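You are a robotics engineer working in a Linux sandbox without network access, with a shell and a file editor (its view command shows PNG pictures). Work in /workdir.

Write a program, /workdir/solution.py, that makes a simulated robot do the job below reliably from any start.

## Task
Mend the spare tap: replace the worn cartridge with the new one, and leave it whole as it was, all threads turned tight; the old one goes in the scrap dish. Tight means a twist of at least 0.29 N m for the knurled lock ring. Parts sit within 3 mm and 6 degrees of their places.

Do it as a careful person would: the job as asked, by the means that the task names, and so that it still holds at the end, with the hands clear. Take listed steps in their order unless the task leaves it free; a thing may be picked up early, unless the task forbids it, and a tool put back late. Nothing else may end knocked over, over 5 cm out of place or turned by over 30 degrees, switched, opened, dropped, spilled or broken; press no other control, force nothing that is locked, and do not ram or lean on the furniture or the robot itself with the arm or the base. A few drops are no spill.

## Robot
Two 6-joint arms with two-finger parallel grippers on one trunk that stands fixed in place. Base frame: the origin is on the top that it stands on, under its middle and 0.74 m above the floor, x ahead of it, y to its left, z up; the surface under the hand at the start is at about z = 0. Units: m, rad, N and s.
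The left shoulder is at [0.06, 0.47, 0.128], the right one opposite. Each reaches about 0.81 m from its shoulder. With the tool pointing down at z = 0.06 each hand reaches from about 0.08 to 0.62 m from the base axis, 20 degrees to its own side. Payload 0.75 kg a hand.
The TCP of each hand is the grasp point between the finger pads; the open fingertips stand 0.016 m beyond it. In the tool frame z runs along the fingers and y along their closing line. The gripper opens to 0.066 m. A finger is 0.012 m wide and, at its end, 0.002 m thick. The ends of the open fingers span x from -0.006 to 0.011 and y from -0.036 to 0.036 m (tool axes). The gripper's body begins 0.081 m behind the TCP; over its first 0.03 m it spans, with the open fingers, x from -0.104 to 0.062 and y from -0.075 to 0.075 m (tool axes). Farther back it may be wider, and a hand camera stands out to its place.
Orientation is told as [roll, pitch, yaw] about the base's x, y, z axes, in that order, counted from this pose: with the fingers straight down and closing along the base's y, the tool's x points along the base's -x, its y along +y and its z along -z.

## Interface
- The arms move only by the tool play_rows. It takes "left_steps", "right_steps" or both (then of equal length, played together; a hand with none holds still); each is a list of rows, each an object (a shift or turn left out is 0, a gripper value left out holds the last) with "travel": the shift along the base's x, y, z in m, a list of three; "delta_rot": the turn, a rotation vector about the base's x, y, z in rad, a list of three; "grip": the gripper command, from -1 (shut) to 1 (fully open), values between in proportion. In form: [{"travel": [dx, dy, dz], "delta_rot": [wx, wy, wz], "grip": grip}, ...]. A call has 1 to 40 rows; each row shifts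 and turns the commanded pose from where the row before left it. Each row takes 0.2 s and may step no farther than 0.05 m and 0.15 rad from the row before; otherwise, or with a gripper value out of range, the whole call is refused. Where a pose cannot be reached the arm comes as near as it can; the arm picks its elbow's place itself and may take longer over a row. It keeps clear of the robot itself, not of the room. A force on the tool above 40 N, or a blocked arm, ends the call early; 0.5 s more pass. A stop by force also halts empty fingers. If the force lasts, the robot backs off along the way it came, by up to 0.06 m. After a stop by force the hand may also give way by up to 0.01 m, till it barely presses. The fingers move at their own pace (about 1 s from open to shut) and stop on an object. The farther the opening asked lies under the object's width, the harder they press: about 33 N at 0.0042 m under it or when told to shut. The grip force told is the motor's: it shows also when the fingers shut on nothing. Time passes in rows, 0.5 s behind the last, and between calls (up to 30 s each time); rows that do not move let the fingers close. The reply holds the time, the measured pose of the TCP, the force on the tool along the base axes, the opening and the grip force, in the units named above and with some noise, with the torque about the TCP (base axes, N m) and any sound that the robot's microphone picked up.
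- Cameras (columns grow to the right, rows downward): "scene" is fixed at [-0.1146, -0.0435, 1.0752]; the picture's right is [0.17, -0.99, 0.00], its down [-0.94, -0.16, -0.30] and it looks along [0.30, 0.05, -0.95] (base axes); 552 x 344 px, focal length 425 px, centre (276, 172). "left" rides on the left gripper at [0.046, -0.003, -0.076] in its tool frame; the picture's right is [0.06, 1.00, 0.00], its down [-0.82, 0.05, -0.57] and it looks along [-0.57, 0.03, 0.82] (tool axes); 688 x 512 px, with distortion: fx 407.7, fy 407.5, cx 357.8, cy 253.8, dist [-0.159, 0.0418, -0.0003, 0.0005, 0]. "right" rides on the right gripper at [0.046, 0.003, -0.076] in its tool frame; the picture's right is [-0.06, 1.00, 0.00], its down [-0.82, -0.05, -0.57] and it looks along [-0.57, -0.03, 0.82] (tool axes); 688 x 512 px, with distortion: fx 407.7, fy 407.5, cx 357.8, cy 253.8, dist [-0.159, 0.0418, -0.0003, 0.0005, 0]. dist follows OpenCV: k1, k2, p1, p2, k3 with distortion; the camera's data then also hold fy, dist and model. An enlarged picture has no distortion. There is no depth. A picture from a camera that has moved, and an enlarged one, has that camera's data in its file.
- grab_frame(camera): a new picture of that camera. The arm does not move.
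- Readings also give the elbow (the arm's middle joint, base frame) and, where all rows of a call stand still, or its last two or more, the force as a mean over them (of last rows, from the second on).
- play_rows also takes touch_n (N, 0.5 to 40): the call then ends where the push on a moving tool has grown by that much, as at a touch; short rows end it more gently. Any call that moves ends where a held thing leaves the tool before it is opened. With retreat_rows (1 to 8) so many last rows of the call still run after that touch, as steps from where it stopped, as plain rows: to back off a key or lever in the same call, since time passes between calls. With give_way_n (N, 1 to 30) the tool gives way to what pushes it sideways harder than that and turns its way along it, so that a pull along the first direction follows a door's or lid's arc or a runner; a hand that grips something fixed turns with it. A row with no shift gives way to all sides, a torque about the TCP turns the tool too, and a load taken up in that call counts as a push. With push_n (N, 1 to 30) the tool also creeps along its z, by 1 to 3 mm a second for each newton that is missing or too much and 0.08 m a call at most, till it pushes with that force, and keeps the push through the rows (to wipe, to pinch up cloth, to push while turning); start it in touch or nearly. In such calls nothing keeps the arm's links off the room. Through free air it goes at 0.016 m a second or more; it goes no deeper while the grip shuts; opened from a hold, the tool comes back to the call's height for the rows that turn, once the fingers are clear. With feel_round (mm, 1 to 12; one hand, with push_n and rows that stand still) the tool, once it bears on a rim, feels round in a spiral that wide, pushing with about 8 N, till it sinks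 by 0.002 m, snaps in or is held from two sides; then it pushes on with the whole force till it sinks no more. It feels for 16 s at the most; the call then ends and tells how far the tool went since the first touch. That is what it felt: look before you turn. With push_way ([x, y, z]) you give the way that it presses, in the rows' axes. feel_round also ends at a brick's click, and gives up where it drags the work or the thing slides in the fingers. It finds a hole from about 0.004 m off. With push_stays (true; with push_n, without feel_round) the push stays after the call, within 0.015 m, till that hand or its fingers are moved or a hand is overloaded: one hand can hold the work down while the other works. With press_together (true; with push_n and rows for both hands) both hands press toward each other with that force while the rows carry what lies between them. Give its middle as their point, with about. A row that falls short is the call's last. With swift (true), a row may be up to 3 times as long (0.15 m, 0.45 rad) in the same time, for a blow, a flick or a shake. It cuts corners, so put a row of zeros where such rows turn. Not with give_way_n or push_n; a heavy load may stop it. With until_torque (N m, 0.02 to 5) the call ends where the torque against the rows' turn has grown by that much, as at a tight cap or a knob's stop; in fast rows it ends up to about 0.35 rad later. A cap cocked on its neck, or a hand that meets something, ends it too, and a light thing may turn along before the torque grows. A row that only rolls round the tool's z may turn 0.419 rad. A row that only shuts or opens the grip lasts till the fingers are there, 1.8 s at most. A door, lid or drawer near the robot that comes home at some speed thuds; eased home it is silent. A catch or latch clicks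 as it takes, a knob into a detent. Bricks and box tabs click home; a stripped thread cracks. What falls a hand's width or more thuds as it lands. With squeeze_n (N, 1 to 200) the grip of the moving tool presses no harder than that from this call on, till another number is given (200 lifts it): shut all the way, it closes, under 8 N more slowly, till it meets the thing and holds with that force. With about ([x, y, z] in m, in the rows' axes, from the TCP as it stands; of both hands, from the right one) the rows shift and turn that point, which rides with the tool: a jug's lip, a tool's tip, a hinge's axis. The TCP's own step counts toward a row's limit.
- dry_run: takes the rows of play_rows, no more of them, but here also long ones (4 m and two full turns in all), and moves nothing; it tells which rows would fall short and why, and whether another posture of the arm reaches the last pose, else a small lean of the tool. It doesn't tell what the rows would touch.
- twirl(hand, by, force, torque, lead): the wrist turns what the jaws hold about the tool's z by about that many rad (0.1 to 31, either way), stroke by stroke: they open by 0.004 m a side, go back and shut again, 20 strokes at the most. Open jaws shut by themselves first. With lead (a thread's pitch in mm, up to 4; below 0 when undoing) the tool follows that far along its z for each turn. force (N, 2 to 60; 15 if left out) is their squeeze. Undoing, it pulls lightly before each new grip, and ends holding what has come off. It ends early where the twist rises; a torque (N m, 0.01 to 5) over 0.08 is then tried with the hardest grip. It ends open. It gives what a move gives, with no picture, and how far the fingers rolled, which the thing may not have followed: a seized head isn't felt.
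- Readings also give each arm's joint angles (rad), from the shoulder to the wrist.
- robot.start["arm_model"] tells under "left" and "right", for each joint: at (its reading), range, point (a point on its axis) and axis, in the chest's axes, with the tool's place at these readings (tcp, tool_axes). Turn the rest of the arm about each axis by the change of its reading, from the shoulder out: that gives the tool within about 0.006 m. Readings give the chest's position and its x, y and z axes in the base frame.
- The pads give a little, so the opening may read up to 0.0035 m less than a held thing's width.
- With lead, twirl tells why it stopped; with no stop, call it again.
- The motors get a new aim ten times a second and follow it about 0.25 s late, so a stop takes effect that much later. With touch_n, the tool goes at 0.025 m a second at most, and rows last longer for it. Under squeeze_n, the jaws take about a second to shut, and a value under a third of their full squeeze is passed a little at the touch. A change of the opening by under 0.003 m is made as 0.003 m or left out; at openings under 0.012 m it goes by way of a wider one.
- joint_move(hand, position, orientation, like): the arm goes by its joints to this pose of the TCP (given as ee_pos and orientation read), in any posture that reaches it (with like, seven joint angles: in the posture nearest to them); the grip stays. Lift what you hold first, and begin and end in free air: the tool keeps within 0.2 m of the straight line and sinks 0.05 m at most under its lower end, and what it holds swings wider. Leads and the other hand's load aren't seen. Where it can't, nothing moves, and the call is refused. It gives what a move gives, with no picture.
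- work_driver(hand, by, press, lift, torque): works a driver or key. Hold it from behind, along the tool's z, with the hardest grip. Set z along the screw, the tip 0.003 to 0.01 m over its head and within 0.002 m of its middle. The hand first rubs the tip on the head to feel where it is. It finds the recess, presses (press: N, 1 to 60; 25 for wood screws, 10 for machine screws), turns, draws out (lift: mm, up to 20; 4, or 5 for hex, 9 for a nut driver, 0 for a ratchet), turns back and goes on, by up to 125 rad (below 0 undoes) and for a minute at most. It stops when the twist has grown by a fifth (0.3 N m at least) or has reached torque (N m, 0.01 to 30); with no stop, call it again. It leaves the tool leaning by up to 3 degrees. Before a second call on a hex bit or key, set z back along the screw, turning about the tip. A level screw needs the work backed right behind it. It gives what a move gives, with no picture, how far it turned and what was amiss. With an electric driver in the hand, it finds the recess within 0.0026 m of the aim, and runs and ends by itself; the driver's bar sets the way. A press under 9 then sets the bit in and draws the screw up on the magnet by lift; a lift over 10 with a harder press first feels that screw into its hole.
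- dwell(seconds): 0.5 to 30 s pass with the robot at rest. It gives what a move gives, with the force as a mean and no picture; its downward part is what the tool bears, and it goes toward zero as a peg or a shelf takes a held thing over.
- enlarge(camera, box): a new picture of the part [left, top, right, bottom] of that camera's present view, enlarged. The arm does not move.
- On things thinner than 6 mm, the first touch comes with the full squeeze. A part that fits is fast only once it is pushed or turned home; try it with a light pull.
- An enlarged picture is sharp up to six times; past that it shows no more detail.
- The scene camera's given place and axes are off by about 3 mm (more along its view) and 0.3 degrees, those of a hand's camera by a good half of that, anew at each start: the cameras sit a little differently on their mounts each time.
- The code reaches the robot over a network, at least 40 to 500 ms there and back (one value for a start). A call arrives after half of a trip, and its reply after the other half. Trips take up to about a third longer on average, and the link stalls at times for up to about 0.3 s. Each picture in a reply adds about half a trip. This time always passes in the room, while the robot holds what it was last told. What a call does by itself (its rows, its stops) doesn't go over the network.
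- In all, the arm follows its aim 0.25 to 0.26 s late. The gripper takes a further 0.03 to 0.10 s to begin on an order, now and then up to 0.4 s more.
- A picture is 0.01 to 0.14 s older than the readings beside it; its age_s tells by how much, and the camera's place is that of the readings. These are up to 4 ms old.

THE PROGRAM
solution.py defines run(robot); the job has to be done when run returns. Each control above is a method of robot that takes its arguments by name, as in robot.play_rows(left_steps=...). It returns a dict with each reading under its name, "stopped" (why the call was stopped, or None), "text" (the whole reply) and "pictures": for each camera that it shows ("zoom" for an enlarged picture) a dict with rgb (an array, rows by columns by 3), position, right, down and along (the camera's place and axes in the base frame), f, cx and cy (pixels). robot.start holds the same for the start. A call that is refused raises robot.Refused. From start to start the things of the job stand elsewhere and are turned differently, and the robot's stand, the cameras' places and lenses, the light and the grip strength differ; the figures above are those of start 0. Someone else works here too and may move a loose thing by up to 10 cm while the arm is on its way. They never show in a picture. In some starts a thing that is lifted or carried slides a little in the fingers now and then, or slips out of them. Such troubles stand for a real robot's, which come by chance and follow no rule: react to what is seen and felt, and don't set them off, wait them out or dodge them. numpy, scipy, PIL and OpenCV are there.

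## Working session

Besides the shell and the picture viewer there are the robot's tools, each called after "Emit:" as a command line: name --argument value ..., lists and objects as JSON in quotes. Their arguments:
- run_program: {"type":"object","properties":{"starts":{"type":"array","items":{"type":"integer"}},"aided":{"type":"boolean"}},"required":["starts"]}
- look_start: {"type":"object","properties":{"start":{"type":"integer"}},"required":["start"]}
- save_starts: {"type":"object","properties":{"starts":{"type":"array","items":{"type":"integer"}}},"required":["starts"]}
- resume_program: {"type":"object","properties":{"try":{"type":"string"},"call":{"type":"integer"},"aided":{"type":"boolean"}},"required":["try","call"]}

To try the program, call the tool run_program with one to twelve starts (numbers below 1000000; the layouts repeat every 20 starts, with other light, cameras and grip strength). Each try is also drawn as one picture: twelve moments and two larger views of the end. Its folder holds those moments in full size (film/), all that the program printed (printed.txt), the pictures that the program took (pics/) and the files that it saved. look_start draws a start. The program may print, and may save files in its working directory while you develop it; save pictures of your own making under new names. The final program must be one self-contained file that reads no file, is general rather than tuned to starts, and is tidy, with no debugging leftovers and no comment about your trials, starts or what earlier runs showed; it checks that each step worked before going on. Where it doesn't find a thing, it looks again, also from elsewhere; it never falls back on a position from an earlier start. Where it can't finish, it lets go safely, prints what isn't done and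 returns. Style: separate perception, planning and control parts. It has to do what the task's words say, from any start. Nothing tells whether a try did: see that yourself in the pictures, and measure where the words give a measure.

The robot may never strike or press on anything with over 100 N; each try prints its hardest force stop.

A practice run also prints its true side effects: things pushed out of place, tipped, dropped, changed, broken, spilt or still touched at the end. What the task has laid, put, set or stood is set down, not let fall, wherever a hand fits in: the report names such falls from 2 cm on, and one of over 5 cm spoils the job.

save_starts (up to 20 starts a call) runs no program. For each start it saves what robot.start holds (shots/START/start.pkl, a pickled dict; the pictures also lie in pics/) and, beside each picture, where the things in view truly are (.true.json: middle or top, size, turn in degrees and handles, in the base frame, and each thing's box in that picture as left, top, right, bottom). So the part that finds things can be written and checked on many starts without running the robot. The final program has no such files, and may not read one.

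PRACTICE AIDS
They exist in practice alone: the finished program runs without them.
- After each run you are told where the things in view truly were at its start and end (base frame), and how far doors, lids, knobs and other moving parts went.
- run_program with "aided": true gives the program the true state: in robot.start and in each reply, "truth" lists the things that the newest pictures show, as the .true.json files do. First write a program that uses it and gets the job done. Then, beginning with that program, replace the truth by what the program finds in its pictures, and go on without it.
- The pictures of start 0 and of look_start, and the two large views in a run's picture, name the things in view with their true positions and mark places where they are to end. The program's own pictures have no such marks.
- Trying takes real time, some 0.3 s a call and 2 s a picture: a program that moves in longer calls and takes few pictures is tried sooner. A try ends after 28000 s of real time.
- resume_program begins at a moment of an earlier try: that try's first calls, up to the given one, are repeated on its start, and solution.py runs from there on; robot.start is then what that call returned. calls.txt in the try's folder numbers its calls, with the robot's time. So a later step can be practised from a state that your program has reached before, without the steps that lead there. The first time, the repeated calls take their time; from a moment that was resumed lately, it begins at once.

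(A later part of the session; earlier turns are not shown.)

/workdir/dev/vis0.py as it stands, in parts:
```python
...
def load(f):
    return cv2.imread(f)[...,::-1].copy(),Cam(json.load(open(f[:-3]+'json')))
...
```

```bash
cd /workdir; cat dev/harness.py dev/lib.py dev/mk.sh dev/full.py; cat runs/019_start14/calls.txt | sed -n 45,80p | cut -c1-260
```

```text
# ---- development only
import pickle, os, time
np.set_printoptions(precision=1,suppress=True,linewidth=200)
TN={'handle':'tap handle','cover dome':'cover dome','heat limit ring':'heat limit ring','lock ring':'knurled lock ring','thrust ring':'thrust ring','worn cartridge':'worn cartridge','new cartridge':'new cartridge','scrap dish':'scrap dish'}
S6=np.r_[[1000]*3,[57.3]*3]
class Spy:
    def __init__(s,robot,n0=0):
        s.robot=robot; s.start=robot.start; s.log=[]; s.n=n0; s.truth={}; s.fresh=set(); s.t=0
        s.take(robot.start)
    def take(s,r):
        if r.get('pictures'): s.fresh=set()
        for t in r.get('truth',[]):
            if 'size' in t and 'centre' in t:
                o=s.truth.get(t['name']); s.truth[t['name']]=t; s.fresh.add(t['name'])
                if o and t['name'] in('tap stand','tap parts board','scrap dish','tap leaflet') and (np.linalg.norm(np.subtract(o['centre'],t['centre']))>0.0015 or o['yaw']!=t['yaw']): print('  MOVED',s.n,t['name'],np.subtract(t['centre'],o['centre'])*1000,t['yaw']-o['yaw'])
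    def __getattr__(s,name):
        f=getattr(s.robot,name)
        if name=='Refused': return f
        def g(**kw):
            r=f(**kw); s.n+=1; s.t=r.get('t',s.t)
            d={k:v for k,v in r.items() if k!='pictures'}
            d['pictures']={c:{k:v for k,v in p.items() if k!='rgb'} for c,p in r.get('pictures',{}).items()}
            s.log.append((s.n,name,kw,d)); s.take(r)
            if r.get('stopped'): print('  !',s.n,r['stopped'][:150])
            if r.get('heard'): print('  ~',s.n,r['heard'])
            for k in r:
                if 'short' in k: print('  SHORT',s.n,k,r[k][:200])
            return r
        return g
def P(pose): return f"{pose.p*1000} yaw {np.degrees(pose.yaw):.1f} tilt {np.degrees(pose.R[:2,2])}"
def show(h,tag=''):
    a=h.arm; print('   ',SPY.n,tag,P(h.pose),'F',np.round(a.reading('wrist_force')),'T',a.twist,'w %.1f'%(a.opening*1000),a.reading('finger_force'))
def truth_of(part):
    t=SPY.truth.get(TN[part.name])
    if t is None or t['name'] not in SPY.fresh: return None,0
    c=np.array(t['centre'])-ORIGIN; yaw=np.radians(t['yaw']+90)
    if part is HANDLE: return upright([c[0]+0.033*np.cos(yaw),c[1]+0.033*np.sin(yaw),c[2]-0.0158],yaw),t['tilt']
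    return upright([c[0],c[1],c[2]-t['size'][2]/2],yaw),t['tilt']
def versus(part,pose):
    t,tilt=truth_of(part)
    if t is None: return ''
    if pose is None: return f'TRUE {P(t)[:-12]} tilt {tilt}'
    d=t.twist_to(pose)*S6
    return f"err {d[:3]}"+(f" {np.degrees(wrap(pose.yaw-t.yaw,part.shape.period)):.1f}" if part.shape.period else f" (yaw {np.degrees(t.yaw):.0f})")+(f' truetilt {tilt}' if tilt>1 else '')
def around(owner,name):
    def deco(fn):
        if owner is None: old=globals()[name]; globals()[name]=lambda *a,**k: fn(old,*a,**k)
        else: old=getattr(owner,name); setattr(owner,name,lambda *a,**k: fn(old,*a,**k))
    return deco
BYSHAPE={p.shape:p for p in (HANDLE,DOME,LIMIT,LOCK,WASHER,WORN,NEW,DISH)}
LAST={}
@around(None,'fit_camera')
def _(f,*a):
    r=f(*a); LAST['fit']=r; return r
@around(Hand,'look')
def _(f,h,things):
    pre=h.pose; pic=f(h,things); r=LAST['fit']; d=pre.twist_to(h.pose)*S6; LAST['pic']=pic
    print(f"  look {SPY.n} {h.arm.side[0]} at {np.round(h.pose.p*1000).astype(int)} {'' if h.fitted else 'NOFIT '}{r.inliers} {r.share:.2f} inn {d[:3]} st {h.calibration.state[18:]*[1000,1000,57]}"+('' if h.mount else ' NOMOUNT')); return pic
def _finder(name):
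    @around(None,name)
    def _(f,picture,shape,*a):
        t0=time.process_time(); s=f(picture,shape,*a); p=BYSHAPE[shape]; extra=''
        if name=='find_held' and s.pose is not None: extra=f" slide {a[1].twist_to(a[0].inverse()@s.pose)*S6}"
        print(f"    {name[5:]} {p} {s.share:.2f} {s.inliers} {'' if s.pose is None else s.pose.p*1000} {versus(p,s.pose)}{extra}"+(f' {time.process_time()-t0:.0f}s' if time.process_time()-t0>1 else '')); LAST['s']=s
        if HOOK: HOOK(name,picture,shape,a,s)
        return s
HOOK=None
for _n in ('find_near','find_anywhere','find_held'): _finder(_n)
@around(Hand,'lower')
def _(f,h,goal):
    n=SPY.n; r=f(h,goal); print(f"    lower {r} calls {n}-{SPY.n} miss {goal.twist_to(h.pose)*S6} F {np.round(h.arm.reading('wrist_force'))}"); return r
@around(Worker,'pull')
def _(f,w,h,forces):
    n=SPY.n; r=f(w,h,forces); print(f"    pull {r} x{SPY.n-n} w {h.arm.opening*1000:.1f} grip {h.arm.reading('finger_force')}"); return r
@around(Arm,'roll')
def _(f,a,angle,*b,**k):
    r=f(a,angle,*b,**k)
    if k.get('opening',0.0)==0: print(f"    roll {SPY.n} {np.degrees(angle):.0f} -> {np.degrees(r):.0f} T {a.twist} F {np.round(a.reading('wrist_force'))} w {a.opening*1000:.1f}")
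    return r
@around(Arm,'follow')
def _(f,a,path,**k):
    f(a,path,**k)
    if k.get('push') is not None and k['push'][2]<-10: print(f"    push {SPY.n} {k['push'][2]} F {np.round(a.reading('wrist_force'))} miss {(a.pose.p-a.chain.forward(path[-1])[0].p)*1000}")
class _Pk(pickle.Pickler):
    def persistent_id(s,o):
        if isinstance(o,Spy): return 'spy'
        if isinstance(o,Part): return 'p:'+o.name
        if isinstance(o,type) and globals().get(o.__name__) is o and o.__module__==Pose.__module__: return 'c:'+o.__name__
class _Un(pickle.Unpickler):
    def persistent_load(s,i): return SPY if i=='spy' else globals()[i[2:]] if i[0]=='c' else {p.name:p for p in BYSHAPE.values()}[i[2:]]
def checkpoint(obj,name):
    obj.link.state['pictures']={}
    with open(f'cp_{name}.pkl','wb') as f: _Pk(f).dump((SPY.n,obj,ORIGIN,SPY.truth))
def restore(path):
    global ORIGIN
    SPY.n,obj,ORIGIN,SPY.truth=_Un(open(path,'rb')).load(); return obj
def do_steps(job,first=0,last=99):
    for i,(name,step) in enumerate(job.steps()):
        if first<=i<last:
            if SAVE: checkpoint(job,i)
            print(f'== {i} {name} (call {SPY.n}, t {SPY.t:.0f})'); step()
    print(f'== DONE (call {SPY.n}, t {SPY.t:.0f})')
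    for k in TN.values():
        t=SPY.truth.get(k)
        if t: print('   end',k,(np.array(t['centre'])-ORIGIN)*1000,t['yaw'],t['tilt'],np.array(t['foot_top_z'])*1000)
SAVE=True
def begin(robot):
    global SPY,ORIGIN
    SPY=Spy(robot); ORIGIN=np.zeros(3)
    if 'cover dome' in SPY.truth: ORIGIN=np.array(SPY.truth['cover dome']['centre'])*[1,1,0]
    elif 'tap handle' in SPY.truth: ORIGIN=np.array(SPY.truth['tap handle']['centre'])*[1,1,0]+[0.033,0,0]
    return SPY
def run(robot):
    import sys,traceback; sys.stdout=open('notes.txt','w',buffering=1)
    begin(robot); pickle.dump({k:v for k,v in robot.start.items() if k!='pictures'},open('start.pkl','wb'))
    try: main(SPY)
    except Exception: print(traceback.format_exc())
    finally: pickle.dump(SPY.log,open('log.pkl','wb'))
import glob,json,pickle,os,sys,time
for _f in sorted(glob.glob('/workdir/src/[0-8]*.py')): exec(compile(open(_f).read(),_f,'exec'))
np.set_printoptions(precision=2,suppress=True,linewidth=200)
def loadpic(f):
    d=json.load(open(f[:-3]+'json')); d['rgb']=cv2.imread(f)[...,::-1]; return Picture(d)
def bgr(p): return np.ascontiguousarray(np.clip(p.rgb,0,255).astype(np.uint8)[...,::-1])
def draw(im,uv,col=(0,255,0),r=1):
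    for u in np.reshape(uv,(-1,2)):
        if np.isfinite(u).all() and abs(u).max()<4000: cv2.circle(im,(int(u[0]*8+.5),int(u[1]*8+.5)),int(r*8),col,-1,cv2.LINE_AA,3)
def sheet(ims,cols,f='/workdir/pics/z1.png',scale=1):
    ims=[cv2.resize(i,None,fx=scale,fy=scale,interpolation=cv2.INTER_AREA if scale<1 else cv2.INTER_CUBIC) for i in ims]
    H=max(i.shape[0] for i in ims);W=max(i.shape[1] for i in ims)
    ims=[np.pad(i,((0,H-i.shape[0]),(0,W-i.shape[1]),(0,0))) for i in ims]
    while len(ims)%cols: ims.append(ims[0]*0)
    cv2.imwrite(f,np.vstack([np.hstack(ims[i:i+cols]) for i in range(0,len(ims),cols)]))
def loadk(f):
    rgb,p,R,foc,c,d,m,t=pickle.load(open(f,'rb'));pic=Picture.__new__(Picture)
    pic.rgb=rgb.astype(np.float32);pic.size=np.array(rgb.shape[1::-1]);pic.pose=Pose(p,R);pic.focal=foc;pic.centre=c;pic.dist=d;pic.mask=m;pic.truth=t;pic.kept={};return pic
def rawpic(f):
    d=json.load(open(f[:-3]+'json')); d['rgb']=np.ascontiguousarray(cv2.imread(f)[...,::-1]); return d
class Replay:
    """feeds back the recorded replies"""
    class Refused(Exception): pass
    def __init__(s,run):
        s.dir=d=sorted(glob.glob('/workdir/runs/'+run+'*'))[0]; s.log=pickle.load(open(d+'/log.pkl','rb')); s.i=0
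        if os.path.exists(d+'/start.pkl'): s.start=pickle.load(open(d+'/start.pkl','rb'))
        else: s.start=pickle.load(open('/workdir/shots/%d/start.pkl'%(int(d.split('start')[-1])%20),'rb'))
        s.start['pictures']={c:rawpic(d+f'/pics/000_{c}.png') for c in ('scene','left','right')}
        s.files=[f for f in sorted(glob.glob(d+'/pics/*.png')) if not os.path.basename(f).startswith('000')]; s.k=0
    def __getattr__(s,name):
        def g(**kw):
            n,nm,k0,rep=s.log[s.i]; s.i+=1
            if nm!=name: raise SystemExit(f'replay diverged at {n}: {nm} vs {name}')
            rep=dict(rep)
            if name in('grab_frame','enlarge'):
                c,=rep['pictures']; rep['pictures']={c:dict(rep['pictures'][c],rgb=rawpic(s.files[s.k])['rgb'])}; s.k+=1
            return rep
        return g
#!/bin/bash
cd /workdir; cat src/[0-8]*.py dev/harness.py dev/$1 > solution.py
def main(robot):
    link=Link(robot); job=Job(link,*find_hands(link)); do_steps(job)
45 103.0 s play_rows
46 106.4 s play_rows
47 106.8 s grab_frame
48 111.0 s play_rows
49 111.5 s grab_frame
50 114.6 s play_rows
51 115.0 s grab_frame
52 118.1 s play_rows
53 118.6 s grab_frame
54 121.2 s play_rows
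55 121.7 s grab_frame
56 124.2 s play_rows
57 126.2 s play_rows
58 129.4 s play_rows
59 131.8 s play_rows
60 134.0 s play_rows
61 135.8 s play_rows
62 137.5 s play_rows
63 139.7 s play_rows
64 142.6 s play_rows
65 144.7 s play_rows
66 147.9 s play_rows
67 153.1 s play_rows
68 153.6 s grab_frame
69 157.1 s play_rows
70 157.5 s grab_frame
71 160.1 s play_rows
72 160.6 s grab_frame
73 164.2 s play_rows
74 164.7 s grab_frame
75 169.8 s play_rows
76 170.3 s grab_frame
```

```bash
cd /workdir; cat src/10_model.py src/22_shape.py src/23_parts.py src/30_calib.py
```

```text
# =============================================================================
# Shapes of the bench, the parts and the fingers
# =============================================================================

BOARD_TOP = 9 * MM
BOARD_X, BOARD_Y = mm(-115.1, 84.8), 335.4 * MM
PLATE_X, PLATE_Y, PLATE_TOP = mm(-55.1, 70), 109.5 * MM, 16.4 * MM
WALL_FRONT, WALL_TOP = 64.6 * MM, 108.6 * MM
BODY_DOTS = {"red": mm(12, 60, 86.9), "blue": mm(12, -60, 86.9)}
PEGS = (mm(45, 215, 0), mm(45, 285, 0))

# The tap's body, pipes and spout as capsules: (start, end, radius).
TAP_BODY = [(mm(0, 0, 50), mm(0, 0, 110), 31 * MM), (mm(13, -75, 66), mm(13, 75, 66), 23 * MM),
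            (mm(13, 75, 66), mm(50, 75, 66), 22 * MM), (mm(13, -75, 66), mm(50, -75, 66), 22 * MM),
            (mm(0, 0, 38), mm(-35, -155, 38), 14 * MM)]

# A finger at full opening, in the tool frame: three edges at its tip with their free sides.
FULL_OPENING = 66 * MM
FINGER_REACH = 16 * MM
FINGER_EDGES = ((mm(8.15, 34.5, 16.1), mm(10.55, 39.8, 4.1), (1, 0, 1)),
                (mm(6.7, 33, 16.1), mm(-1.9, 33, 16.1), (0, -1, 0)),
                (mm(-1.9, 33, 16.1), mm(-8.7, 34.8, -4.9), (-0.3, -1, 0)))
# Corners of two convex pieces that cover a finger and its carriage in the hand's picture.
FINGER_HULLS = (mm((8, 33, 17), (8, 36, 17), (-3, 33, 17), (-22, 34, -40), (20, 66, -44), (0, 66, -44)),
                mm((20, 37, -44), (20, 66, -44), (-22, 34, -40), (10, 66, -62), (-22, 34, -62)))


class Shape:
    """A part's look in its own frame: z is its axis, the origin lies at its foot.

    solids are cylinders (radius, bottom, top) that hide what lies behind them,
    rims are circles (radius, height) and lines pairs of points that show as
    edges, dots are coloured spots, and paint is a colour with points that have it.
    period is the turn after which it looks the same, 0 for a round part.
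    """

    def __init__(self, solids=(), rims=(), lines=(), dots=None, paint=None, period=0.0):
        self.solids, self.dots, self.paint, self.period = np.reshape(solids, (-1, 3)), dots or {}, paint, period
        groups = [Edges.circle(radius, height, int(radius * 2400) + 12) for radius, height in rims]
        groups += [Edges.line(start, end, np.cross(end - start, (0.1, 0.2, 1)), int(np.linalg.norm(end - start) * 400) + 2)
                   for start, end in lines]
        self.edges = Edges.join(groups)
        self.height = self.edges.points[:, 2].max()

    def hides(self, points, eye, margin=-0.3 * MM):
        """Which points lie in or behind the solids, grown by margin, as seen from eye."""
        way, blocked = eye - points + 1e-9, np.zeros(len(points), bool)
        closest = -(points[:, :2] * way[:, :2]).sum(1) / (way[:, :2] ** 2).sum(1)
        for radius, bottom, top in self.solids + [margin, -margin, margin]:
            enter, leave = np.sort(([bottom, top] - points[:, 2:]) / way[:, 2:], axis=1).clip(0, 1).T
            nearest = points[:, :2] + np.clip(closest, enter, leave)[:, None] * way[:, :2]
            blocked |= (leave > enter) & (np.linalg.norm(nearest, axis=1) < radius)
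        return blocked

    def seen(self, picture, pose, others):
        """The edges that show when the part stands at pose among other (shape, pose) pairs."""
        points = pose.apply(self.edges.points)
        keep = picture.shows(picture.project(points))
        for shape, place in [(self, pose)] + others:
            back = place.inverse()
            keep &= ~shape.hides(back.apply(points), back.apply(picture.pose.p))
        return self.edges[keep]

    def has_colour(self, picture, places, axes):
        """The share of the paint's points that have its colour, for each of many poses."""
        if self.paint is None:
            return np.ones(len(places))
        colour, points = self.paint
        pixels = picture.project(points @ axes.transpose(0, 2, 1) + places[:, None])
        shown = picture.shows(pixels)
        return ((sample(picture.colour(colour), pixels) > 1) & shown).sum(1) / np.maximum(shown.sum(1), 1)


@dataclass
class Sighting:
    """Where a part was seen, and how much of what should show of it was found."""
    pose: Pose
    share: float
    inliers: int


def refine_shape(picture, shape, pose, freedoms, others, reaches=(6, 3, 2, 2)):
    """Moves a shape by its freedoms (twists, each one standard deviation long) till it fits."""
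    x = np.zeros(len(freedoms))
    for reach in reaches:
        place = pose.moved(x @ freedoms)
        edges = shape.seen(picture, place, others)
        if len(edges) < 15:
            return Sighting(pose, 0.0, 0)
        found, pixels, normals = edges.placed(place).match(picture, picture.rgb, reach, 10)
        points, expected = edges.points[found], len(edges)
        for colour, spot in shape.dots.items():
            pixel = picture.project(place.apply(spot))
            misses = np.linalg.norm(picture.dots(colour) - pixel, axis=1)
            expected += 2 * DOT_WEIGHT
            if len(misses) and misses.min() < 2 * reach:
                points = np.vstack([points] + 2 * DOT_WEIGHT * [spot])
                pixels = np.vstack([pixels] + 2 * DOT_WEIGHT * [picture.dots(colour)[misses.argmin()]])
                normals = np.vstack([normals] + DOT_WEIGHT * [np.eye(2)])

        def residual(step):
            return ((picture.project(pose.moved(step @ freedoms).apply(points)) - pixels) * normals).sum(1)

        x, _ = robust_fit(residual, x, np.eye(len(x)), reach / 3)
    place, inliers = pose.moved(x @ freedoms), int((abs(residual(x)) < 1.0).sum())
    coloured = shape.has_colour(picture, place.p[None], place.R[None])[0] > 0.3
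    return Sighting(place, coloured * inliers / expected, coloured * inliers)


def score_poses(picture, shape, places, axes, blur):
    """How well the shape's edges follow those of the picture, for each of many like poses."""
    middle = Pose(places.mean(0), axes[len(axes) // 2]).inverse()
    edges = shape.edges[~shape.hides(shape.edges.points, middle.apply(picture.pose.p))][::2]
    axes = axes.transpose(0, 2, 1)
    points = edges.points @ axes + places[:, None]
    pixels = picture.project(points)
    along = unit(picture.project(points + 1e-4 * edges.tangents @ axes) - pixels)
    doubled = np.stack([along[..., 1] ** 2 - along[..., 0] ** 2, -2 * along[..., 0] * along[..., 1]], -1)
    shown = picture.shows(pixels)
    scores = ((sample(picture.grain(blur), pixels) * doubled).sum(-1) * shown).sum(1)
    scores /= np.maximum(shown.sum(1), 0.6 * len(edges))
    for colour, spot in shape.dots.items():
        misses = np.linalg.norm(picture.project(spot @ axes + places)[:, None] - picture.dots(colour), axis=2)
        scores += 0.3 * np.exp(-0.5 * (misses.min(1, initial=1e3) / (3 * blur)) ** 2)
    return scores


def find_shape(picture, shape, guesses, freedoms, others, step):
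    """The best fit of a shape from groups (places, axes) of guesses that lie about step apart."""
    ranked = []
    for places, axes in guesses:
        likely = picture.shows(picture.project(places), -60, masked=False)
        likely[likely] = shape.has_colour(picture, places[likely], axes[likely]) > 0.25
        if likely.any():
            places, axes = places[likely], axes[likely]
            blur = 0.5 * step * picture.focal[0] / np.linalg.norm(places.mean(0) - picture.pose.p)
            scores = score_poses(picture, shape, places, axes, int(np.clip(round(blur), 1, 8)))
            ranked += [(scores[i], Pose(places[i], axes[i])) for i in np.argsort(-scores)[:4]]
    ranked.sort(key=lambda entry: -entry[0])
    fits = [refine_shape(picture, shape, pose, freedoms, others, (10, 6, 3, 2, 2)) for _, pose in ranked[:8]]
    return max(fits, key=lambda fit: fit.share * min(fit.inliers, 50), default=Sighting(None, 0.0, 0))


def lattice(reach, step):
    """Level shifts on a square grid."""
    ticks = np.arange(-round(reach / step), round(reach / step) + 1) * step
    return np.stack(np.meshgrid(ticks, ticks, [0.0]), -1).reshape(-1, 3)


def group(places, axes):
    return places, np.broadcast_to(axes, (len(places), 3, 3))


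def ground_under(places):
    """The height of the stand's plate, the board or the table at each place."""
    x, y = places[..., 0], abs(places[..., 1])
    return np.select([(x > PLATE_X[0]) & (x < PLATE_X[1]) & (y < PLATE_Y),
                      (x > BOARD_X[0]) & (x < BOARD_X[1]) & (y < BOARD_Y)], [PLATE_TOP, BOARD_TOP], 0.0)


STANDING = np.diag([3 * MM, 3 * MM, 0.3 * MM, 0.3 * DEG, 0.3 * DEG, 5 * DEG])
HANGING = np.diag([2 * MM, 0.5 * MM, 2 * MM, 0.5 * DEG, 3 * DEG, 2 * DEG])    # in the tool's axes


def find_near(picture, shape, guess, others):
    """The sighting of a part that stands within a few millimetres of guess."""
    turns = np.arange(-10, 11, 5) * DEG if shape.period else [0.0]
    guesses = [group(guess.p + lattice(6 * MM, 1.5 * MM), guess.turned(angle).R) for angle in turns]
    best = find_shape(picture, shape, guesses, STANDING, others, 1.5 * MM)
    if shape.period == np.pi and best.share:
        crosswise = refine_shape(picture, shape, best.pose.turned(np.pi / 2), STANDING, others)
        if crosswise.share > best.share + 0.02:
            return crosswise
    return best


def find_anywhere(picture, shape, others):
    """The sighting of a part that stands upright somewhere on the table near the camera."""
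    turns = np.arange(0, shape.period, 12 * DEG) if shape.period else [0.0]
    guesses = []
    for tile in picture.pose.p * [1, 1, 0] + lattice(0.3, 0.1):
        places = tile + lattice(48 * MM, 4 * MM)
        places[:, 2] = ground_under(places)
        guesses += [group(places, turn(angle * UP)) for angle in turns]
    return find_shape(picture, shape, guesses, STANDING * [1, 1, 5, 1, 1, 2], others, 4 * MM)


def find_held(picture, shape, tool, hold, others):
    """The sighting of a part that was taken at hold in the tool's frame and may have slid since."""
    freedoms = HANGING @ np.kron(np.eye(2), tool.R.T)
    best = refine_shape(picture, shape, tool @ hold, freedoms, others, (8, 5, 3, 2, 2))
    if best.share < 0.7:
        slides = lattice(12 * MM, 2 * MM)[:, [0, 2, 1]] @ tool.R.T
        swung = [tool @ Pose(np.zeros(3), turn((0, angle, 0))) @ hold for angle in np.arange(-30, 31, 5) * DEG]
        slid = find_shape(picture, shape, [group(pose.p + slides, pose.R) for pose in swung], freedoms, others, 2 * MM)
        if slid.share > best.share + 0.1:
            return slid
    return best


def ring_of(radius, height, count=8):
    return Edges.circle(radius * MM, height * MM, count).points


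def square(half, height, gap=0.0):
    """The four sides of a level square, each short of the corners by gap."""
    sides = [mm((half, gap - half, height), (half, half - gap, height))]
    return [sides[0] @ turn(quarter * np.pi / 2 * UP).T for quarter in range(4)]


def cartridge_shape(paint):
    lug = mm((17.6, -3, 29), (20.4, -3, 29), (20.4, 3, 29), (17.6, 3, 29))
    lugs = [lug[i:i + 2] @ turn(side * np.pi / 2 * UP).T for i in range(3) for side in (1, -1)]
    return Shape(mm((17.5, 0, 34.2), (10.6, 34.2, 54.4), (5, 54.4, 74.7)),
                 mm((17.5, 34.2), (10.6, 54.4), (17.5, 0), (10.7, 35)),
                 square(5, 74.7) + [mm((x, y, 55), (x, y, 74.7)) for x in (-5, 5) for y in (-5, 5)] + lugs,
                 paint=paint, period=np.pi)


DOT_WEIGHT = 6
HANDLE_SHAPE = Shape(mm((22, 0, 17), (17, 17, 23)), mm((18.3, 23.3)),
                     [mm((-22, y, 21.6), (-86, y, 31.6)) for y in (-8, 8)] + [mm((-88.2, -8, 31.6), (-88.2, 8, 31.6))],
                     dots={"red": mm(-6.2, 4, 24.8), "blue": mm(-6.2, -4, 24.8)}, period=2 * np.pi)
DOME_SHAPE = Shape(mm((29.6, 0, 37.1), (27, 37.1, 40)), mm((27, 40), (9, 40), (29.6, 37.1)))
LIMIT_SHAPE = Shape(mm((16, 0, 9)), mm((15.85, 9), (11.75, 9), (16.1, 0.2)), paint=("red", ring_of(13.8, 9)))
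LOCK_SHAPE = Shape(mm((26, 0, 19.5), (24.85, 19.5, 21)), mm((24.85, 21), (11.2, 21), (26, -0.3)))
WASHER_SHAPE = Shape(mm((18.5, 0, 5)), mm((18.5, 5), (11.8, 5), (18.6, 0)))
WORN_SHAPE = cartridge_shape(None)
NEW_SHAPE = cartridge_shape(("blue", ring_of(14, 35)))
DISH_SHAPE = Shape(lines=square(47.6, 25, 10) + square(45.5, 24.4, 10), paint=("yellow", ring_of(30, 4)),
                   period=np.pi / 2)


class Calibration:
    """Where a tool truly is in the bench frame, from its joint readings.

    A Kalman filter over joint offsets, joint flex, the bench's place, the tool's
    offset and the stand's place on the board; each picture of the bench updates it.
    """
    FLEX, BENCH, TOOL, STAND = slice(6, 9), slice(9, 15), slice(15, 18), slice(18, 21)
    SPREAD = np.r_[[0.035] * 6, [0.03] * 3, [0.008] * 3, [0.006] * 3, [0.001] * 3, 0.002, 0.002, 0.01]
    WANDER = np.r_[[0.006] * 3, [0.012] * 3]    # of the bench's place, per metre of travel
    JITTER = np.r_[[0.0003] * 3, [0.001] * 3]
    CREEP = np.array([0.0004, 0.0004, 0.001])

    def __init__(self, chain, bench):
        self.chain, self.to_bench = chain, bench.inverse()
        self.state = np.zeros(len(self.SPREAD))
        self.covariance = np.diag(self.SPREAD ** 2)
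        self.seen_from = None

    @property
    def stand(self):
        return stand_pose(self.state[self.STAND])

    def true_pose(self, q, state=None):
        state = self.state if state is None else state
        upper, fore = levers(q)
        shoulder, elbow, wrist = state[self.FLEX] * [upper + fore - 0.4, fore - 0.25, upper - 0.1]
        pose = self.to_bench @ self.chain.forward(q + state[:6] + [0, shoulder, elbow, 0, wrist, 0])[0]
        return pose.shifted(pose.R @ state[self.TOOL]).moved(state[self.BENCH])

    def joints_for(self, goal, q):
        """The joint readings near q at which the tool truly is at goal, or None.

        Where the first joint would swing too far, the tool leans a little instead.
        """
        weights = np.array([1, 1, 1, 0.005, 0.005, 0.005])
        for _ in range(40):
            error = self.true_pose(q).twist_to(goal)
            jacobian = np.kron(np.eye(2), self.to_bench.R) @ self.chain.forward(q)[1]
            step = np.linalg.solve(jacobian.T @ jacobian + 1e-7 * np.eye(6), jacobian.T @ error)
            room = SWING_LIMIT - 0.004 - q[0]
            if step[0] > room:
                rest = weights * (error - room * jacobian[:, 0])
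                step = np.r_[room, np.linalg.lstsq(weights[:, None] * jacobian[:, 1:], rest, rcond=None)[0]]
            q = q + step / max(1.0, abs(step).max() / 0.3)
            if abs(step).max() < 1e-4:
                inside = (q > self.chain.limits[:, 0] + 0.03) & (q < self.chain.limits[:, 1] - 0.03)
                return q if inside.all() and np.linalg.norm(error[3:]) < 0.08 else None
        return None

    def expect(self, q, mount, doubt):
        """The camera's expected pose, the Jacobian of a camera fit by the state, and the state's covariance."""
        camera = self.true_pose(q) @ mount
        steps = np.eye(len(self.state))
        jacobian = np.array([camera.twist_to(self.true_pose(q, self.state + 1e-5 * s) @ mount) for s in steps]).T / 1e-5
        way = 0.0 if self.seen_from is None else np.linalg.norm(camera.p - self.seen_from)
        covariance = self.covariance.copy()
        covariance[self.BENCH, self.BENCH] += np.diag((self.WANDER * min(way, 0.15)) ** 2 + (doubt * self.JITTER) ** 2)
        covariance[self.STAND, self.STAND] += np.diag((doubt * self.CREEP) ** 2)
        return camera, np.vstack([jacobian, steps[self.STAND]]), covariance

    def update(self, picture, q, mount, things):
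        """Fits the picture to the bench and learns from it; tells whether it fitted.

        A picture that does not fit is tried again on the notion that board or stand were pushed.
        """
        for doubt, least in ((1, 0.55), (20, 0.65)):
            camera, jacobian, covariance = self.expect(q, mount, doubt)
            spread = jacobian @ covariance @ jacobian.T
            fit = fit_camera(picture.at(camera), self.state[self.STAND], spread, things)
            if fit.inliers >= 25 and fit.share >= least:
                break
        else:
            return False
        gain = covariance @ jacobian.T @ np.linalg.inv(spread)
        after = np.linalg.inv(np.linalg.inv(spread) + fit.information)
        self.covariance = covariance - gain @ (spread - after) @ gain.T
        self.state = self.state + gain @ fit.change
        left = (self.true_pose(q) @ mount).twist_to(camera.moved(fit.change[:6]))
        self.state[self.BENCH] += np.linalg.solve(jacobian[:6, self.BENCH], left)
        self.seen_from = camera.p
        return True
```

View /workdir/runs/019_start14/film.png

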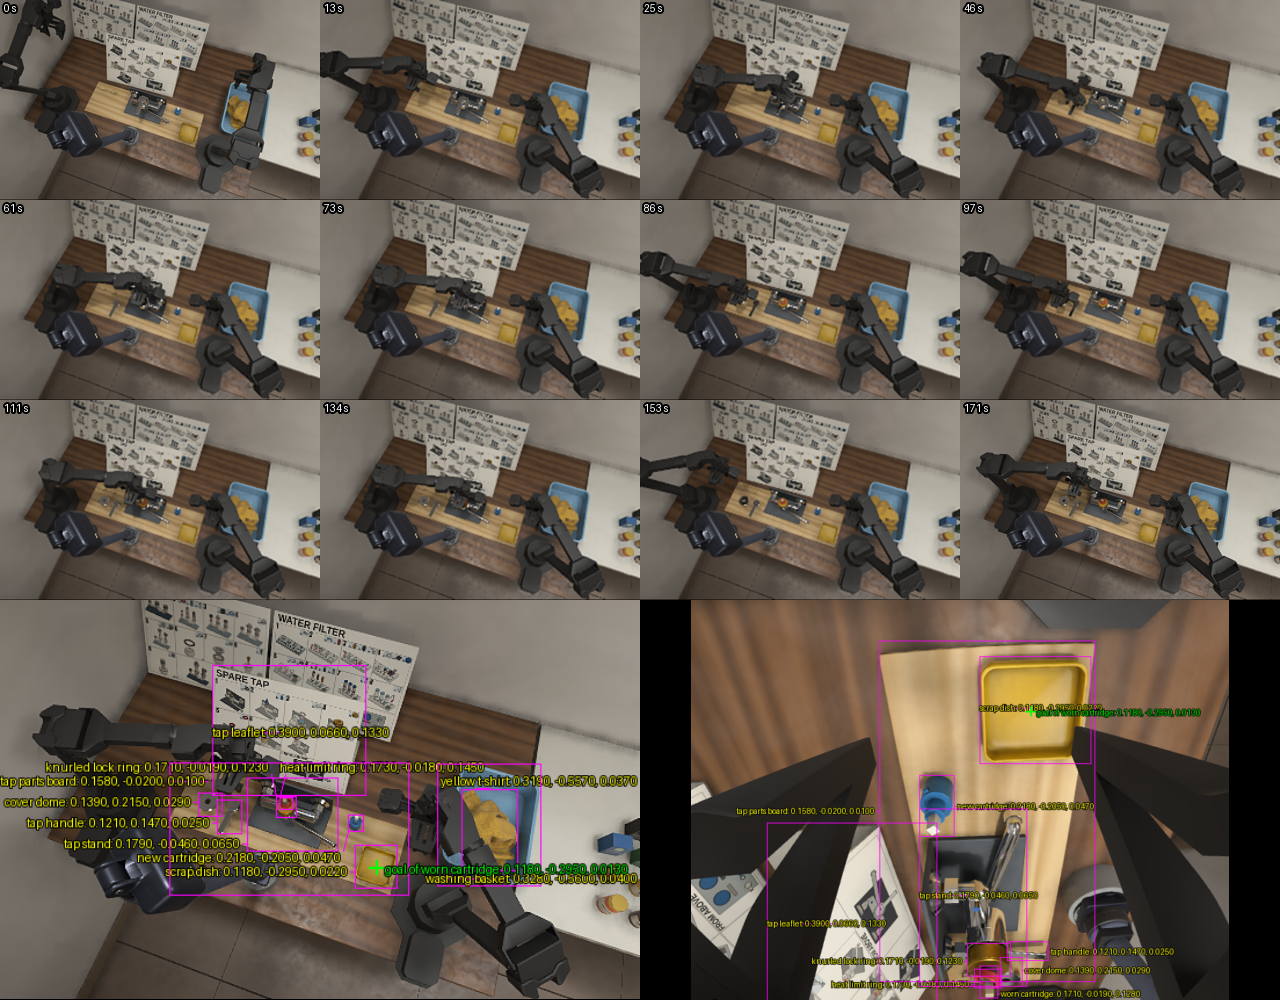

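```bash
cd /workdir; cat > dev/lg.py <<'E'
import pickle,sys,glob,numpy as np
np.set_printoptions(precision=1,suppress=True,linewidth=220)
d=sorted(glob.glob('/workdir/runs/'+sys.argv[1]+'*'))[0]
a,b=int(sys.argv[2]),int(sys.argv[3]); side=sys.argv[4] if len(sys.argv)>4 else 'left'
for n,name,kw,r in pickle.load(open(d+'/log.pkl','rb')):
    if a<=n<=b and name!='grab_frame':
        rows=kw.get(side+'_steps',[])
        tr=sum((np.array(x.get('travel',[0,0,0])) for x in rows),np.zeros(3))*1000
        ro=sum((np.array(x.get('delta_rot',[0,0,0])) for x in rows),np.zeros(3))*57.3
        print(n,name[:4],len(rows),'d',tr,ro,'| p',np.array(r[side+'_ee_pos'])*1000,'q',np.delete(np.degrees(r[side+'_joint angles']),2),'F',np.array(r[side+'_wrist_force']),'w %.1f'%(r[side+'_gripper_width']*1000), {k:v for k,v in r.items() if k in('stopped','heard') and v})
        if len(sys.argv)>5: print('     ',r['text'][:400])
E
python3 dev/lg.py 019 5 72
```

```text
5 play 11 d [ -13.8 -128.7   22. ] [-3.9  2.2 -0.7] | p [160.  192.4 209.9] q [ 68.1 -13.5 108.2   3.2  83.  -22.6] F [ 2.7 -4.4  2.5] w 66.0 {}Traceback (most recent call last):
  File "/workdir/dev/lg.py", line 10, in <module>
    print(n,name[:4],len(rows),'d',tr,ro,'| p',np.array(r[side+'_ee_pos'])*1000,'q',np.delete(np.degrees(r[side+'_joint angles']),2),'F',np.array(r[side+'_wrist_force']),'w %.1f'%(r[side+'_gripper_width']*1000), {k:v for k,v in r.items() if k in('stopped','heard') and v})
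                                                        ~^^^^^^^^^^^^^^^^
KeyError: 'left_ee_pos'
```

```bash
cd /workdir; sed -i "s/name!='grab_frame'/name not in('grab_frame','dry_run','enlarge')/" dev/lg.py; python3 dev/lg.py 019 5 72
```

```text
5 play 11 d [ -13.8 -128.7   22. ] [-3.9  2.2 -0.7] | p [160.  192.4 209.9] q [ 68.1 -13.5 108.2   3.2  83.  -22.6] F [ 2.7 -4.4  2.5] w 66.0 {}
9 play 19 d [   4.7 -217.1    7.3] [ 2.5  5.2 68.9] | p [165.6 -25.6 209.1] q [76.7 30.3 49.9  3.3 97.4 55.9] F [ 1.8 -6.2  2.9] w 66.0 {}
11 play 10 d [  1.4  -1.3 -35.1] [0.2 0.  0.7] | p [166.2 -26.2 173.3] q [76.7 29.5 58.1  3.2 90.2 56.2] F [-0.2 -0.1 -1.3] w 66.0 {}
12 play 2 d [ 0.  -0.1  0.1] [-0.1 -0.   0. ] | p [165.8 -26.4 173.4] q [76.7 29.5 58.1  3.3 90.1 56.2] F [  2.4 -11.2   4.5] w 43.2 {'heard': 'pop'}
13 play 6 d [-0.5  0.1  4. ] [-0.   0.1 -0.1] | p [165.2 -25.3 178. ] q [76.7 29.4 57.3  3.4 91.1 56.2] F [-3.8 12.  -7.9] w 43.2 {}
14 play 8 d [ 0.2  1.1 18.6] [ 0.2 -0.1 -0.2] | p [165.6 -24.7 193.3] q [76.6 30.1 53.3  3.3 95.  56.2] F [-2.6  9.7 -7.6] w 43.2 {}
15 play 17 d [ -15.1  160.  -134. ] [ 0.3 -0.5  1.8] | p [149.5 138.4  68.8] q [ 73.2   3.7 117.5   3.5  56.5  52.1] F [ 2.4 -4.4 -1.3] w 43.2 {}
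17 play 7 d [-2.2  1.8  6.7] [ 0.8  1.8 -0.4] | p [146.9 139.9  75.5] q [ 72.7   3.5 116.3   5.   59.5  50.8] F [-0.2 -0.2 -3.6] w 43.2 {}
18 play 9 d [  1.1  -0.5 -27.9] [-0.  -0.2  0.2] | p [148.1 140.9  48.1] q [ 72.6   6.2 119.    5.2  53.9  50.5] F [ 1.  -1.5 -0.3] w 43.2 {}
19 play 5 d [ 0.1 -0.5  0. ] [-0.  0. -0.] | p [147.9 141.4  47.6] q [ 72.6   6.3 118.9   5.2  54.1  50.5] F [-2.4  7.  -4.1] w 43.2 {}
20 play 5 d [ 0.2 -0.6  0.2] [-0.1 -0.  -0. ] | p [148.9 138.7  48.8] q [ 72.6   6.4 118.5   5.2  54.1  50.5] F [-0.4  1.4 -1. ] w 43.2 {}
21 play 5 d [-0.1  0.4 -0.3] [ 0.  0. -0.] | p [148.4 140.7  47.5] q [ 72.6   6.4 118.9   5.1  54.   50.5] F [ 0.8 -1.2 -3.1] w 43.2 {}
22 play 7 d [ 0.3 -0.5 -7.6] [-0.  -0.1  0. ] | p [148.8 139.6  39.6] q [ 72.6   7.3 119.3   5.1  52.4  50.4] F [ 1.5 -1.  -1.4] w 43.2 {}
23 play 6 d [ 0.2 -0.1 -5.2] [ 0. -0.  0.] | p [148.5 140.1  34.4] q [ 72.5   7.9 119.9   5.5  51.3  49.9] F [-2.   6.9 -3. ] w 43.2 {}
24 play 11 d [-1.   0.8 29.7] [-0.2  0.3 -0.4] | p [148.  139.9  64.2] q [ 72.4   4.5 117.5   5.5  56.9  49.7] F [ 0.  -1.  -1.4] w 66.0 {}
26 play 21 d [  16.5 -161.2  133.4] [ -4.6  -5.6 -71.2] | p [166.6 -25.1 190.4] q [ 76.6  29.6  54.5   3.2  93.7 -14.1] F [ 1.5 -4.3  1.8] w 66.0 {}
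28 play 5 d [-1.2 -1.1  0.5] [-0.3  0.1 -0.1] | p [165.4 -26.9 192.4] q [ 76.7  29.6  54.2   3.4  93.5 -14.3] F [ 1.6 -8.   3.8] w 66.0 {}
29 play 12 d [  0.2  -1.7 -47.1] [0.1 0.1 0.5] | p [164.8 -26.2 140.6] q [ 76.8  29.7  64.    3.3  84.2 -14.2] F [ 2.3 -3.6 -0.7] w 66.0 {}
30 play 6 d [-0.1 -0.1  1.2] [-0.1 -0.   0. ] | p [164.2 -26.7 145. ] q [ 76.8  29.1  64.2   3.4  83.9 -14.2] F [ 1.6 -5.4  0.7] w 66.0 {}
31 play 5 d [-0.1  0.7 -0.5] [ 0.4  0.1 -0. ] | p [164.3 -24.5 143.8] q [ 76.8  29.2  64.2   3.3  84.6 -14.2] F [-0.5  6.4 -4.4] w 66.0 {}
32 play 5 d [ 0.2 -0.8 -0. ] [-0.1 -0.   0. ] | p [164.4 -26.4 143.6] q [ 76.8  29.6  63.5   3.4  84.8 -14.2] F [-1.4  8.6 -5.3] w 66.0 {}
33 play 2 d [-0.2  0.1 -0. ] [ 0.1  0.  -0.1] | p [164.9 -26.6 144.1] q [ 76.7  29.6  63.4   3.4  84.8 -14.3] F [ 2.  -5.3  1.4] w 56.4 {'heard': 'pop'}
34 play 6 d [0.5 0.  4.5] [-0.1 -0.1 -0.1] | p [165.1 -26.5 149.4] q [ 76.7  29.6  62.5   3.3  85.7 -14.3] F [-2.   2.4 -0.9] w 56.4 {}
35 play 12 d [-0.8  2.6 61.7] [-0.2 -0.1 -0.8] | p [164.9 -25.4 210.2] q [ 76.7  30.4  49.4   3.5  98.  -14.1] F [ 1.6 -4.3  0.2] w 56.4 {}
36 play 18 d [ -34.3  229.3 -135.5] [ 0.9 -0.3  2.6] | p [130.4 206.6  85.8] q [ 72.9 -10.5 130.2   3.5  58.  -17.6] F [ 1.7 -4.   0.8] w 56.4 {}
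38 play 5 d [-1.4  1.3 -1.1] [ 0.4  0.  -0.1] | p [129.1 207.5  85. ] q [ 73.1 -10.5 130.4   3.5  58.2 -17.6] F [ 1.5  1.2 -2. ] w 56.4 {}
39 play 9 d [  0.5  -0.1 -29. ] [ 0.1 -0.2  0.3] | p [129.2 208.6  54.8] q [ 73.4  -6.9 133.5   3.1  51.6 -17.3] F [ 1.3 -0.3 -1.2] w 56.4 {}
40 play 5 d [-0.  -0.4  0.5] [-0.1  0.   0. ] | p [128.  207.9  55.5] q [ 73.4  -7.  133.5   3.5  51.7 -17.3] F [ 2.8 -6.  -0.7] w 56.4 {}
41 play 5 d [ 0.3 -0.1  0.2] [-0.  -0.1 -0.1] | p [128.1 207.7  55.6] q [ 73.5  -7.1 133.5   3.4  51.6 -17.6] F [ 2.5 -3.6 -2.7] w 56.4 {}
42 play 4 d [0.3 0.  0.1] [ 0.  -0.   0.1] | p [128.1 207.9  55.7] q [ 73.4  -7.1 133.5   3.4  51.7 -17.4] F [ 0.  -1.2 -0.8] w 56.4 {}
43 play 6 d [ 0.5 -0.1 -5.7] [-0.  -0.1  0.1] | p [129.7 209.2  49.8] q [ 73.2  -6.4 134.1   3.2  50.5 -17.5] F [-1.   2.5 -2.6] w 56.4 {}
44 play 6 d [ 0.2 -0.  -5.9] [ 0.  -0.   0.1] | p [129.7 208.4  43.9] q [ 73.3  -5.6 134.6   3.2  48.9 -17.5] F [-0.5  2.2 -2.4] w 56.4 {}
45 play 5 d [ 0.  -0.  -1.4] [ 0. -0.  0.] | p [129.8 208.1  43.6] q [ 73.3  -5.5 134.6   3.2  48.9 -17.1] F [-1.   4.3 -1.5] w 56.4 {}
46 play 11 d [-0.7  0.8 30. ] [-0.   0.1 -0.1] | p [128.5 209.   72.1] q [ 73.3  -9.3 132.    3.3  55.3 -17.5] F [ 0.4 -0.5 -1.9] w 66.0 {}
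48 play 21 d [  33.7 -231.1  128.1] [-1.3  0.6 -2.4] | p [158.4  11.  189.8] q [ 76.6  20.8  68.9   3.   88.3 -14.2] F [-2.3 14.1 -6.3] w 47.9 {}
50 play 9 d [  4.8 -23.3  -3.8] [-0.2  0.1 -0.2] | p [163.5 -15.  177.1] q [ 76.7  27.6  60.4   3.2  90.8 -14.1] F [ 0.6  2.3 -2. ] w 47.9 {}
52 play 9 d [ 0.6 -5.6  9.4] [-1.  -0.  -0.2] | p [163.9 -18.5 187.2] q [ 76.7  27.9  58.    3.2  92.1 -14.3] F [-0.4  5.  -3.3] w 47.9 {}
54 play 7 d [ 1.  -3.9  0.9] [-0.3 -0.1 -0. ] | p [165.3 -22.5 188.7] q [ 76.7  28.8  56.2   3.1  92.7 -14.3] F [-1.   3.6 -2.1] w 47.9 {}
56 play 6 d [ 0.1 -1.9 -0.5] [-0.1  0.1  0. ] | p [165.4 -24.  187.6] q [ 76.7  29.2  55.8   3.2  92.8 -14.3] F [-2.9 11.4 -6.5] w 47.9 {}
57 play 5 d [ 0.1 -1.1  2. ] [-0.4 -0.   0.1] | p [165.1 -25.9 189.1] q [ 76.7  29.2  55.5   3.4  92.5 -14.3] F [-2.6 11.7 -7.2] w 47.9 {}
58 play 11 d [  1.5  -7.4 -35.7] [0.2 0.1 0.6] | p [166.6 -33.4 151.9] q [ 76.7  30.8  59.9   3.4  86.5 -13.8] F [ 0.8 -2.8 -1.3] w 47.9 {}
59 play 7 d [-1.   4.4 -0.1] [ 0.3  0.1 -0.1] | p [165.8 -29.  153.8] q [ 76.8  29.8  61.3   3.3  86.3 -14.1] F [ 1.1 -6.5  1.3] w 47.9 {}
60 play 6 d [-0.4  1.6 -2. ] [0.2 0.1 0. ] | p [164.9 -27.1 151.6] q [ 76.8  29.5  62.3   3.4  85.8 -14.1] F [ 0.6 -1.4 -0.5] w 47.9 {}
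61 play 4 d [-0.   0.3 -0.2] [ 0. -0.  0.] | p [165.2 -26.3 153.1] q [ 76.8  29.3  62.3   3.2  85.9 -14.1] F [ 2.3 -6.2  0.8] w 47.9 {}
62 play 2 d [0.4 0.  1.2] [-0.  -0.1  0.1] | p [165.1 -25.8 153.2] q [ 76.8  29.3  62.3   3.2  86.1 -14.1] F [ 0.9 -7.8  1.8] w 29.9 {}
63 play 6 d [-0.3  1.2  4.1] [ 0.2  0.  -0.1] | p [165.  -25.4 156.9] q [ 76.8  29.2  61.7   3.2  86.8 -14.1] F [ 1.7 -8.1  1.7] w 29.9 {}
64 play 10 d [-1.7  6.3 35. ] [-0.1 -0.  -0.5] | p [164.6 -21.2 181.5] q [ 76.7  29.1  57.2   3.2  92.4 -14.2] F [-0.2  0.4 -8.7] w 29.9 {}
65 play 20 d [  75.8  179.  -107.2] [ 0.2 -1.7  2.7] | p [165.  -10.2 184.4] q [ 76.3  25.9  61.8   3.3  90.3 -15.2] F [-3.6 16.1 -7.2] w 0.0 {'stopped': 'stopped in row 6 (left hand): the force on the tool passed its limit at 40 N (the readings are from after the stop); the commanded pose is now the measured one'}
66 play 8 d [  4.3 -33.4  30. ] [-3.1 -0.1 -0.2] | p [169.3 -46.6 213.2] q [ 76.6  34.6  41.8   4.   98.7 -14.3] F [-4.7 20.7 -9.4] w 47.9 {}
67 play 21 d [ -1.3 343.8 -32.6] [4.6 1.4 1.7] | p [167.  297.9 187.7] q [ 53.7 -28.8 125.1   4.4  84.9 -36.8] F [ 1.8 -1.   1.1] w 47.9 {}
69 play 11 d [  -4.2 -108.6   21.3] [-1.6 -2.  -0.3] | p [162.8 189.1 204.8] q [ 67.7 -12.3 108.    3.3  82.6 -23.1] F [ 0.9 -1.   0.7] w 47.9 {}
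71 play 14 d [-36.9 218.2 -38.8] [-0.7 -2.  -0.5] | p [141.7 318.4 181.9] q [ 58.4 -36.  130.7   2.8  85.  -32.5] F [ 4.4  3.2 -4.7] w 47.9 {'stopped': 'stopped in row 7 (left hand): the arm was blocked (upper arm on something outside); the commanded pose is now the measured one'}
```

```bash
cd /workdir; python3 - <<'E'
import pickle
log=pickle.load(open('runs/019_start14/log.pkl','rb'))
for n,name,kw,r in log:
    if n in (48,64,71):
        print(n,r['text']); print([k for k in r])
E
ls runs/019_start14/film; cat runs/019_start14/printed.txt
```

```text
48 t: 111.0
left_ee_pos: [0.1584, 0.011, 0.1898]
left_orientation: [-0.042, -0.047, -1.581]
left_wrist_force: [-2.3, 14.1, -6.3]
left_ft_torque: [-0.23, 0.04, -0.05]
left_gripper_width: 0.0479
left_finger_force: 0.0
left_joint angles: [1.337, 0.363, 0.0, 1.203, 0.052, 1.541, -0.248]
left_elbow: [0.0979, 0.312, 0.387]
left hand out of reach, approached as far as the arm can: row 13 (row 13: the arm would meet the robot's body; short by 0.004 m and 0.0 rad)
right_ee_pos: [0.1751, -0.3576, 0.2376]
right_orientation: [0.008, 0.006, 1.576]
right_wrist_force: [0.3, 0.3, -0.6]
right_ft_torque: [0.04, -0.02, -0.02]
right_gripper_width: 0.066
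right_finger_force: 0.1
right_joint angles: [0.771, -0.653, 0.0, 2.107, 0.0, 1.698, -0.805]
right_elbow: [-0.0369, -0.5641, 0.402]
left joints allow a turn about the tool's z of: [0.349, -3.316]
chest position: [0.0002, 0.0, 0.1281]
chest axes: [[1.0, 0.0, 0.0], [0.0, 1.0, 0.0], [0.0, 0.0, 1.0]]
['stopped', 'text', 't', 'left_ee_pos', 'left_orientation', 'left_wrist_force', 'left_ft_torque', 'left_gripper_width', 'left_finger_force', 'left_joint angles', 'left_elbow', 'left hand out of reach, approached as far as the arm can', 'right_ee_pos', 'right_orientation', 'right_wrist_force', 'right_ft_torque', 'right_gripper_width', 'right_finger_force', 'right_joint angles', 'right_elbow', "left joints allow a turn about the tool's z of", 'chest position', 'chest axes', 'truth', 'pictures']
64 t: 142.6
left_ee_pos: [0.1646, -0.0212, 0.1815]
left_orientation: [-0.049, -0.038, -1.588]
left_wrist_force: [-0.2, 0.4, -8.7]
left_ft_torque: [-0.36, -0.13, 0.06]
left_gripper_width: 0.0299
left_finger_force: 32.1
left_joint angles: [1.339, 0.508, 0.0, 0.998, 0.056, 1.613, -0.248]
left_elbow: [0.105, 0.277, 0.361]
right_ee_pos: [0.175, -0.3577, 0.2379]
right_orientation: [0.007, 0.006, 1.576]
right_wrist_force: [-0.5, -0.1, 0.0]
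right_ft_torque: [0.01, 0.02, 0.01]
right_gripper_width: 0.066
right_finger_force: 0.0
right_joint angles: [0.771, -0.653, 0.0, 2.107, 0.0, 1.698, -0.805]
right_elbow: [-0.0369, -0.5641, 0.402]
left joints allow a turn about the tool's z of: [2.793, -3.316]
chest position: [0.0002, 0.0, 0.1281]
chest axes: [[1.0, 0.0, 0.0], [0.0, 1.0, 0.0], [0.0, 0.0, 1.0]]
['stopped', 'text', 't', 'left_ee_pos', 'left_orientation', 'left_wrist_force', 'left_ft_torque', 'left_gripper_width', 'left_finger_force', 'left_joint angles', 'left_elbow', 'right_ee_pos', 'right_orientation', 'right_wrist_force', 'right_ft_torque', 'right_gripper_width', 'right_finger_force', 'right_joint angles', 'right_elbow', "left joints allow a turn about the tool's z of", 'chest position', 'chest axes', 'truth', 'pictures']
71 t: 160.1
left_ee_pos: [0.1417, 0.3184, 0.1819]
left_orientation: [-0.039, -0.033, -1.581]
left_wrist_force: [4.4, 3.2, -4.7]
left_ft_torque: [0.24, 0.07, -0.03]
left_gripper_width: 0.0479
left_finger_force: 0.2
left_joint angles: [1.019, -0.628, 0.0, 2.281, 0.049, 1.484, -0.567]
left_elbow: [-0.0071, 0.579, 0.4059]
right_ee_pos: [0.1751, -0.3576, 0.238]
right_orientation: [0.007, 0.006, 1.576]
right_wrist_force: [0.2, 0.1, 0.3]
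right_ft_torque: [-0.02, -0.03, -0.01]
right_gripper_width: 0.066
right_finger_force: 0.1
right_joint angles: [0.771, -0.654, 0.0, 2.107, 0.0, 1.698, -0.805]
right_elbow: [-0.0369, -0.5641, 0.402]
left joints allow a turn about the tool's z of: [2.443, -3.491]
the left upper arm leant on something, up to 40 N
chest position: [0.0002, 0.0, 0.1281]
chest axes: [[1.0, 0.0001, 0.0001], [-0.0001, 1.0, 0.0], [-0.0001, 0.0, 1.0]]
hardest press of base, trunk or arm so far: 31 N
stops so far: 2, the hardest at 40 N
stopped in row 7 (left hand): the arm was blocked (upper arm on something outside); the commanded pose is now the measured one
['stopped', 'text', 't', 'left_ee_pos', 'left_orientation', 'left_wrist_force', 'left_ft_torque', 'left_gripper_width', 'left_finger_force', 'left_joint angles', 'left_elbow', 'right_ee_pos', 'right_orientation', 'right_wrist_force', 'right_ft_torque', 'right_gripper_width', 'right_finger_force', 'right_joint angles', 'right_elbow', "left joints allow a turn about the tool's z of", 'the left upper arm leant on something, up to 40 N', 'chest position', 'chest axes', 'hardest press of base, trunk or arm so far', 'stops so far', 'stopped in row 7 (left hand)', 'truth', 'pictures']
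00_0s.png
01_13s.png
02_25s.png
03_46s.png
04_61s.png
05_73s.png
06_86s.png
07_97s.png
08_111s.png
09_134s.png
10_153s.png
11_171s.png
```

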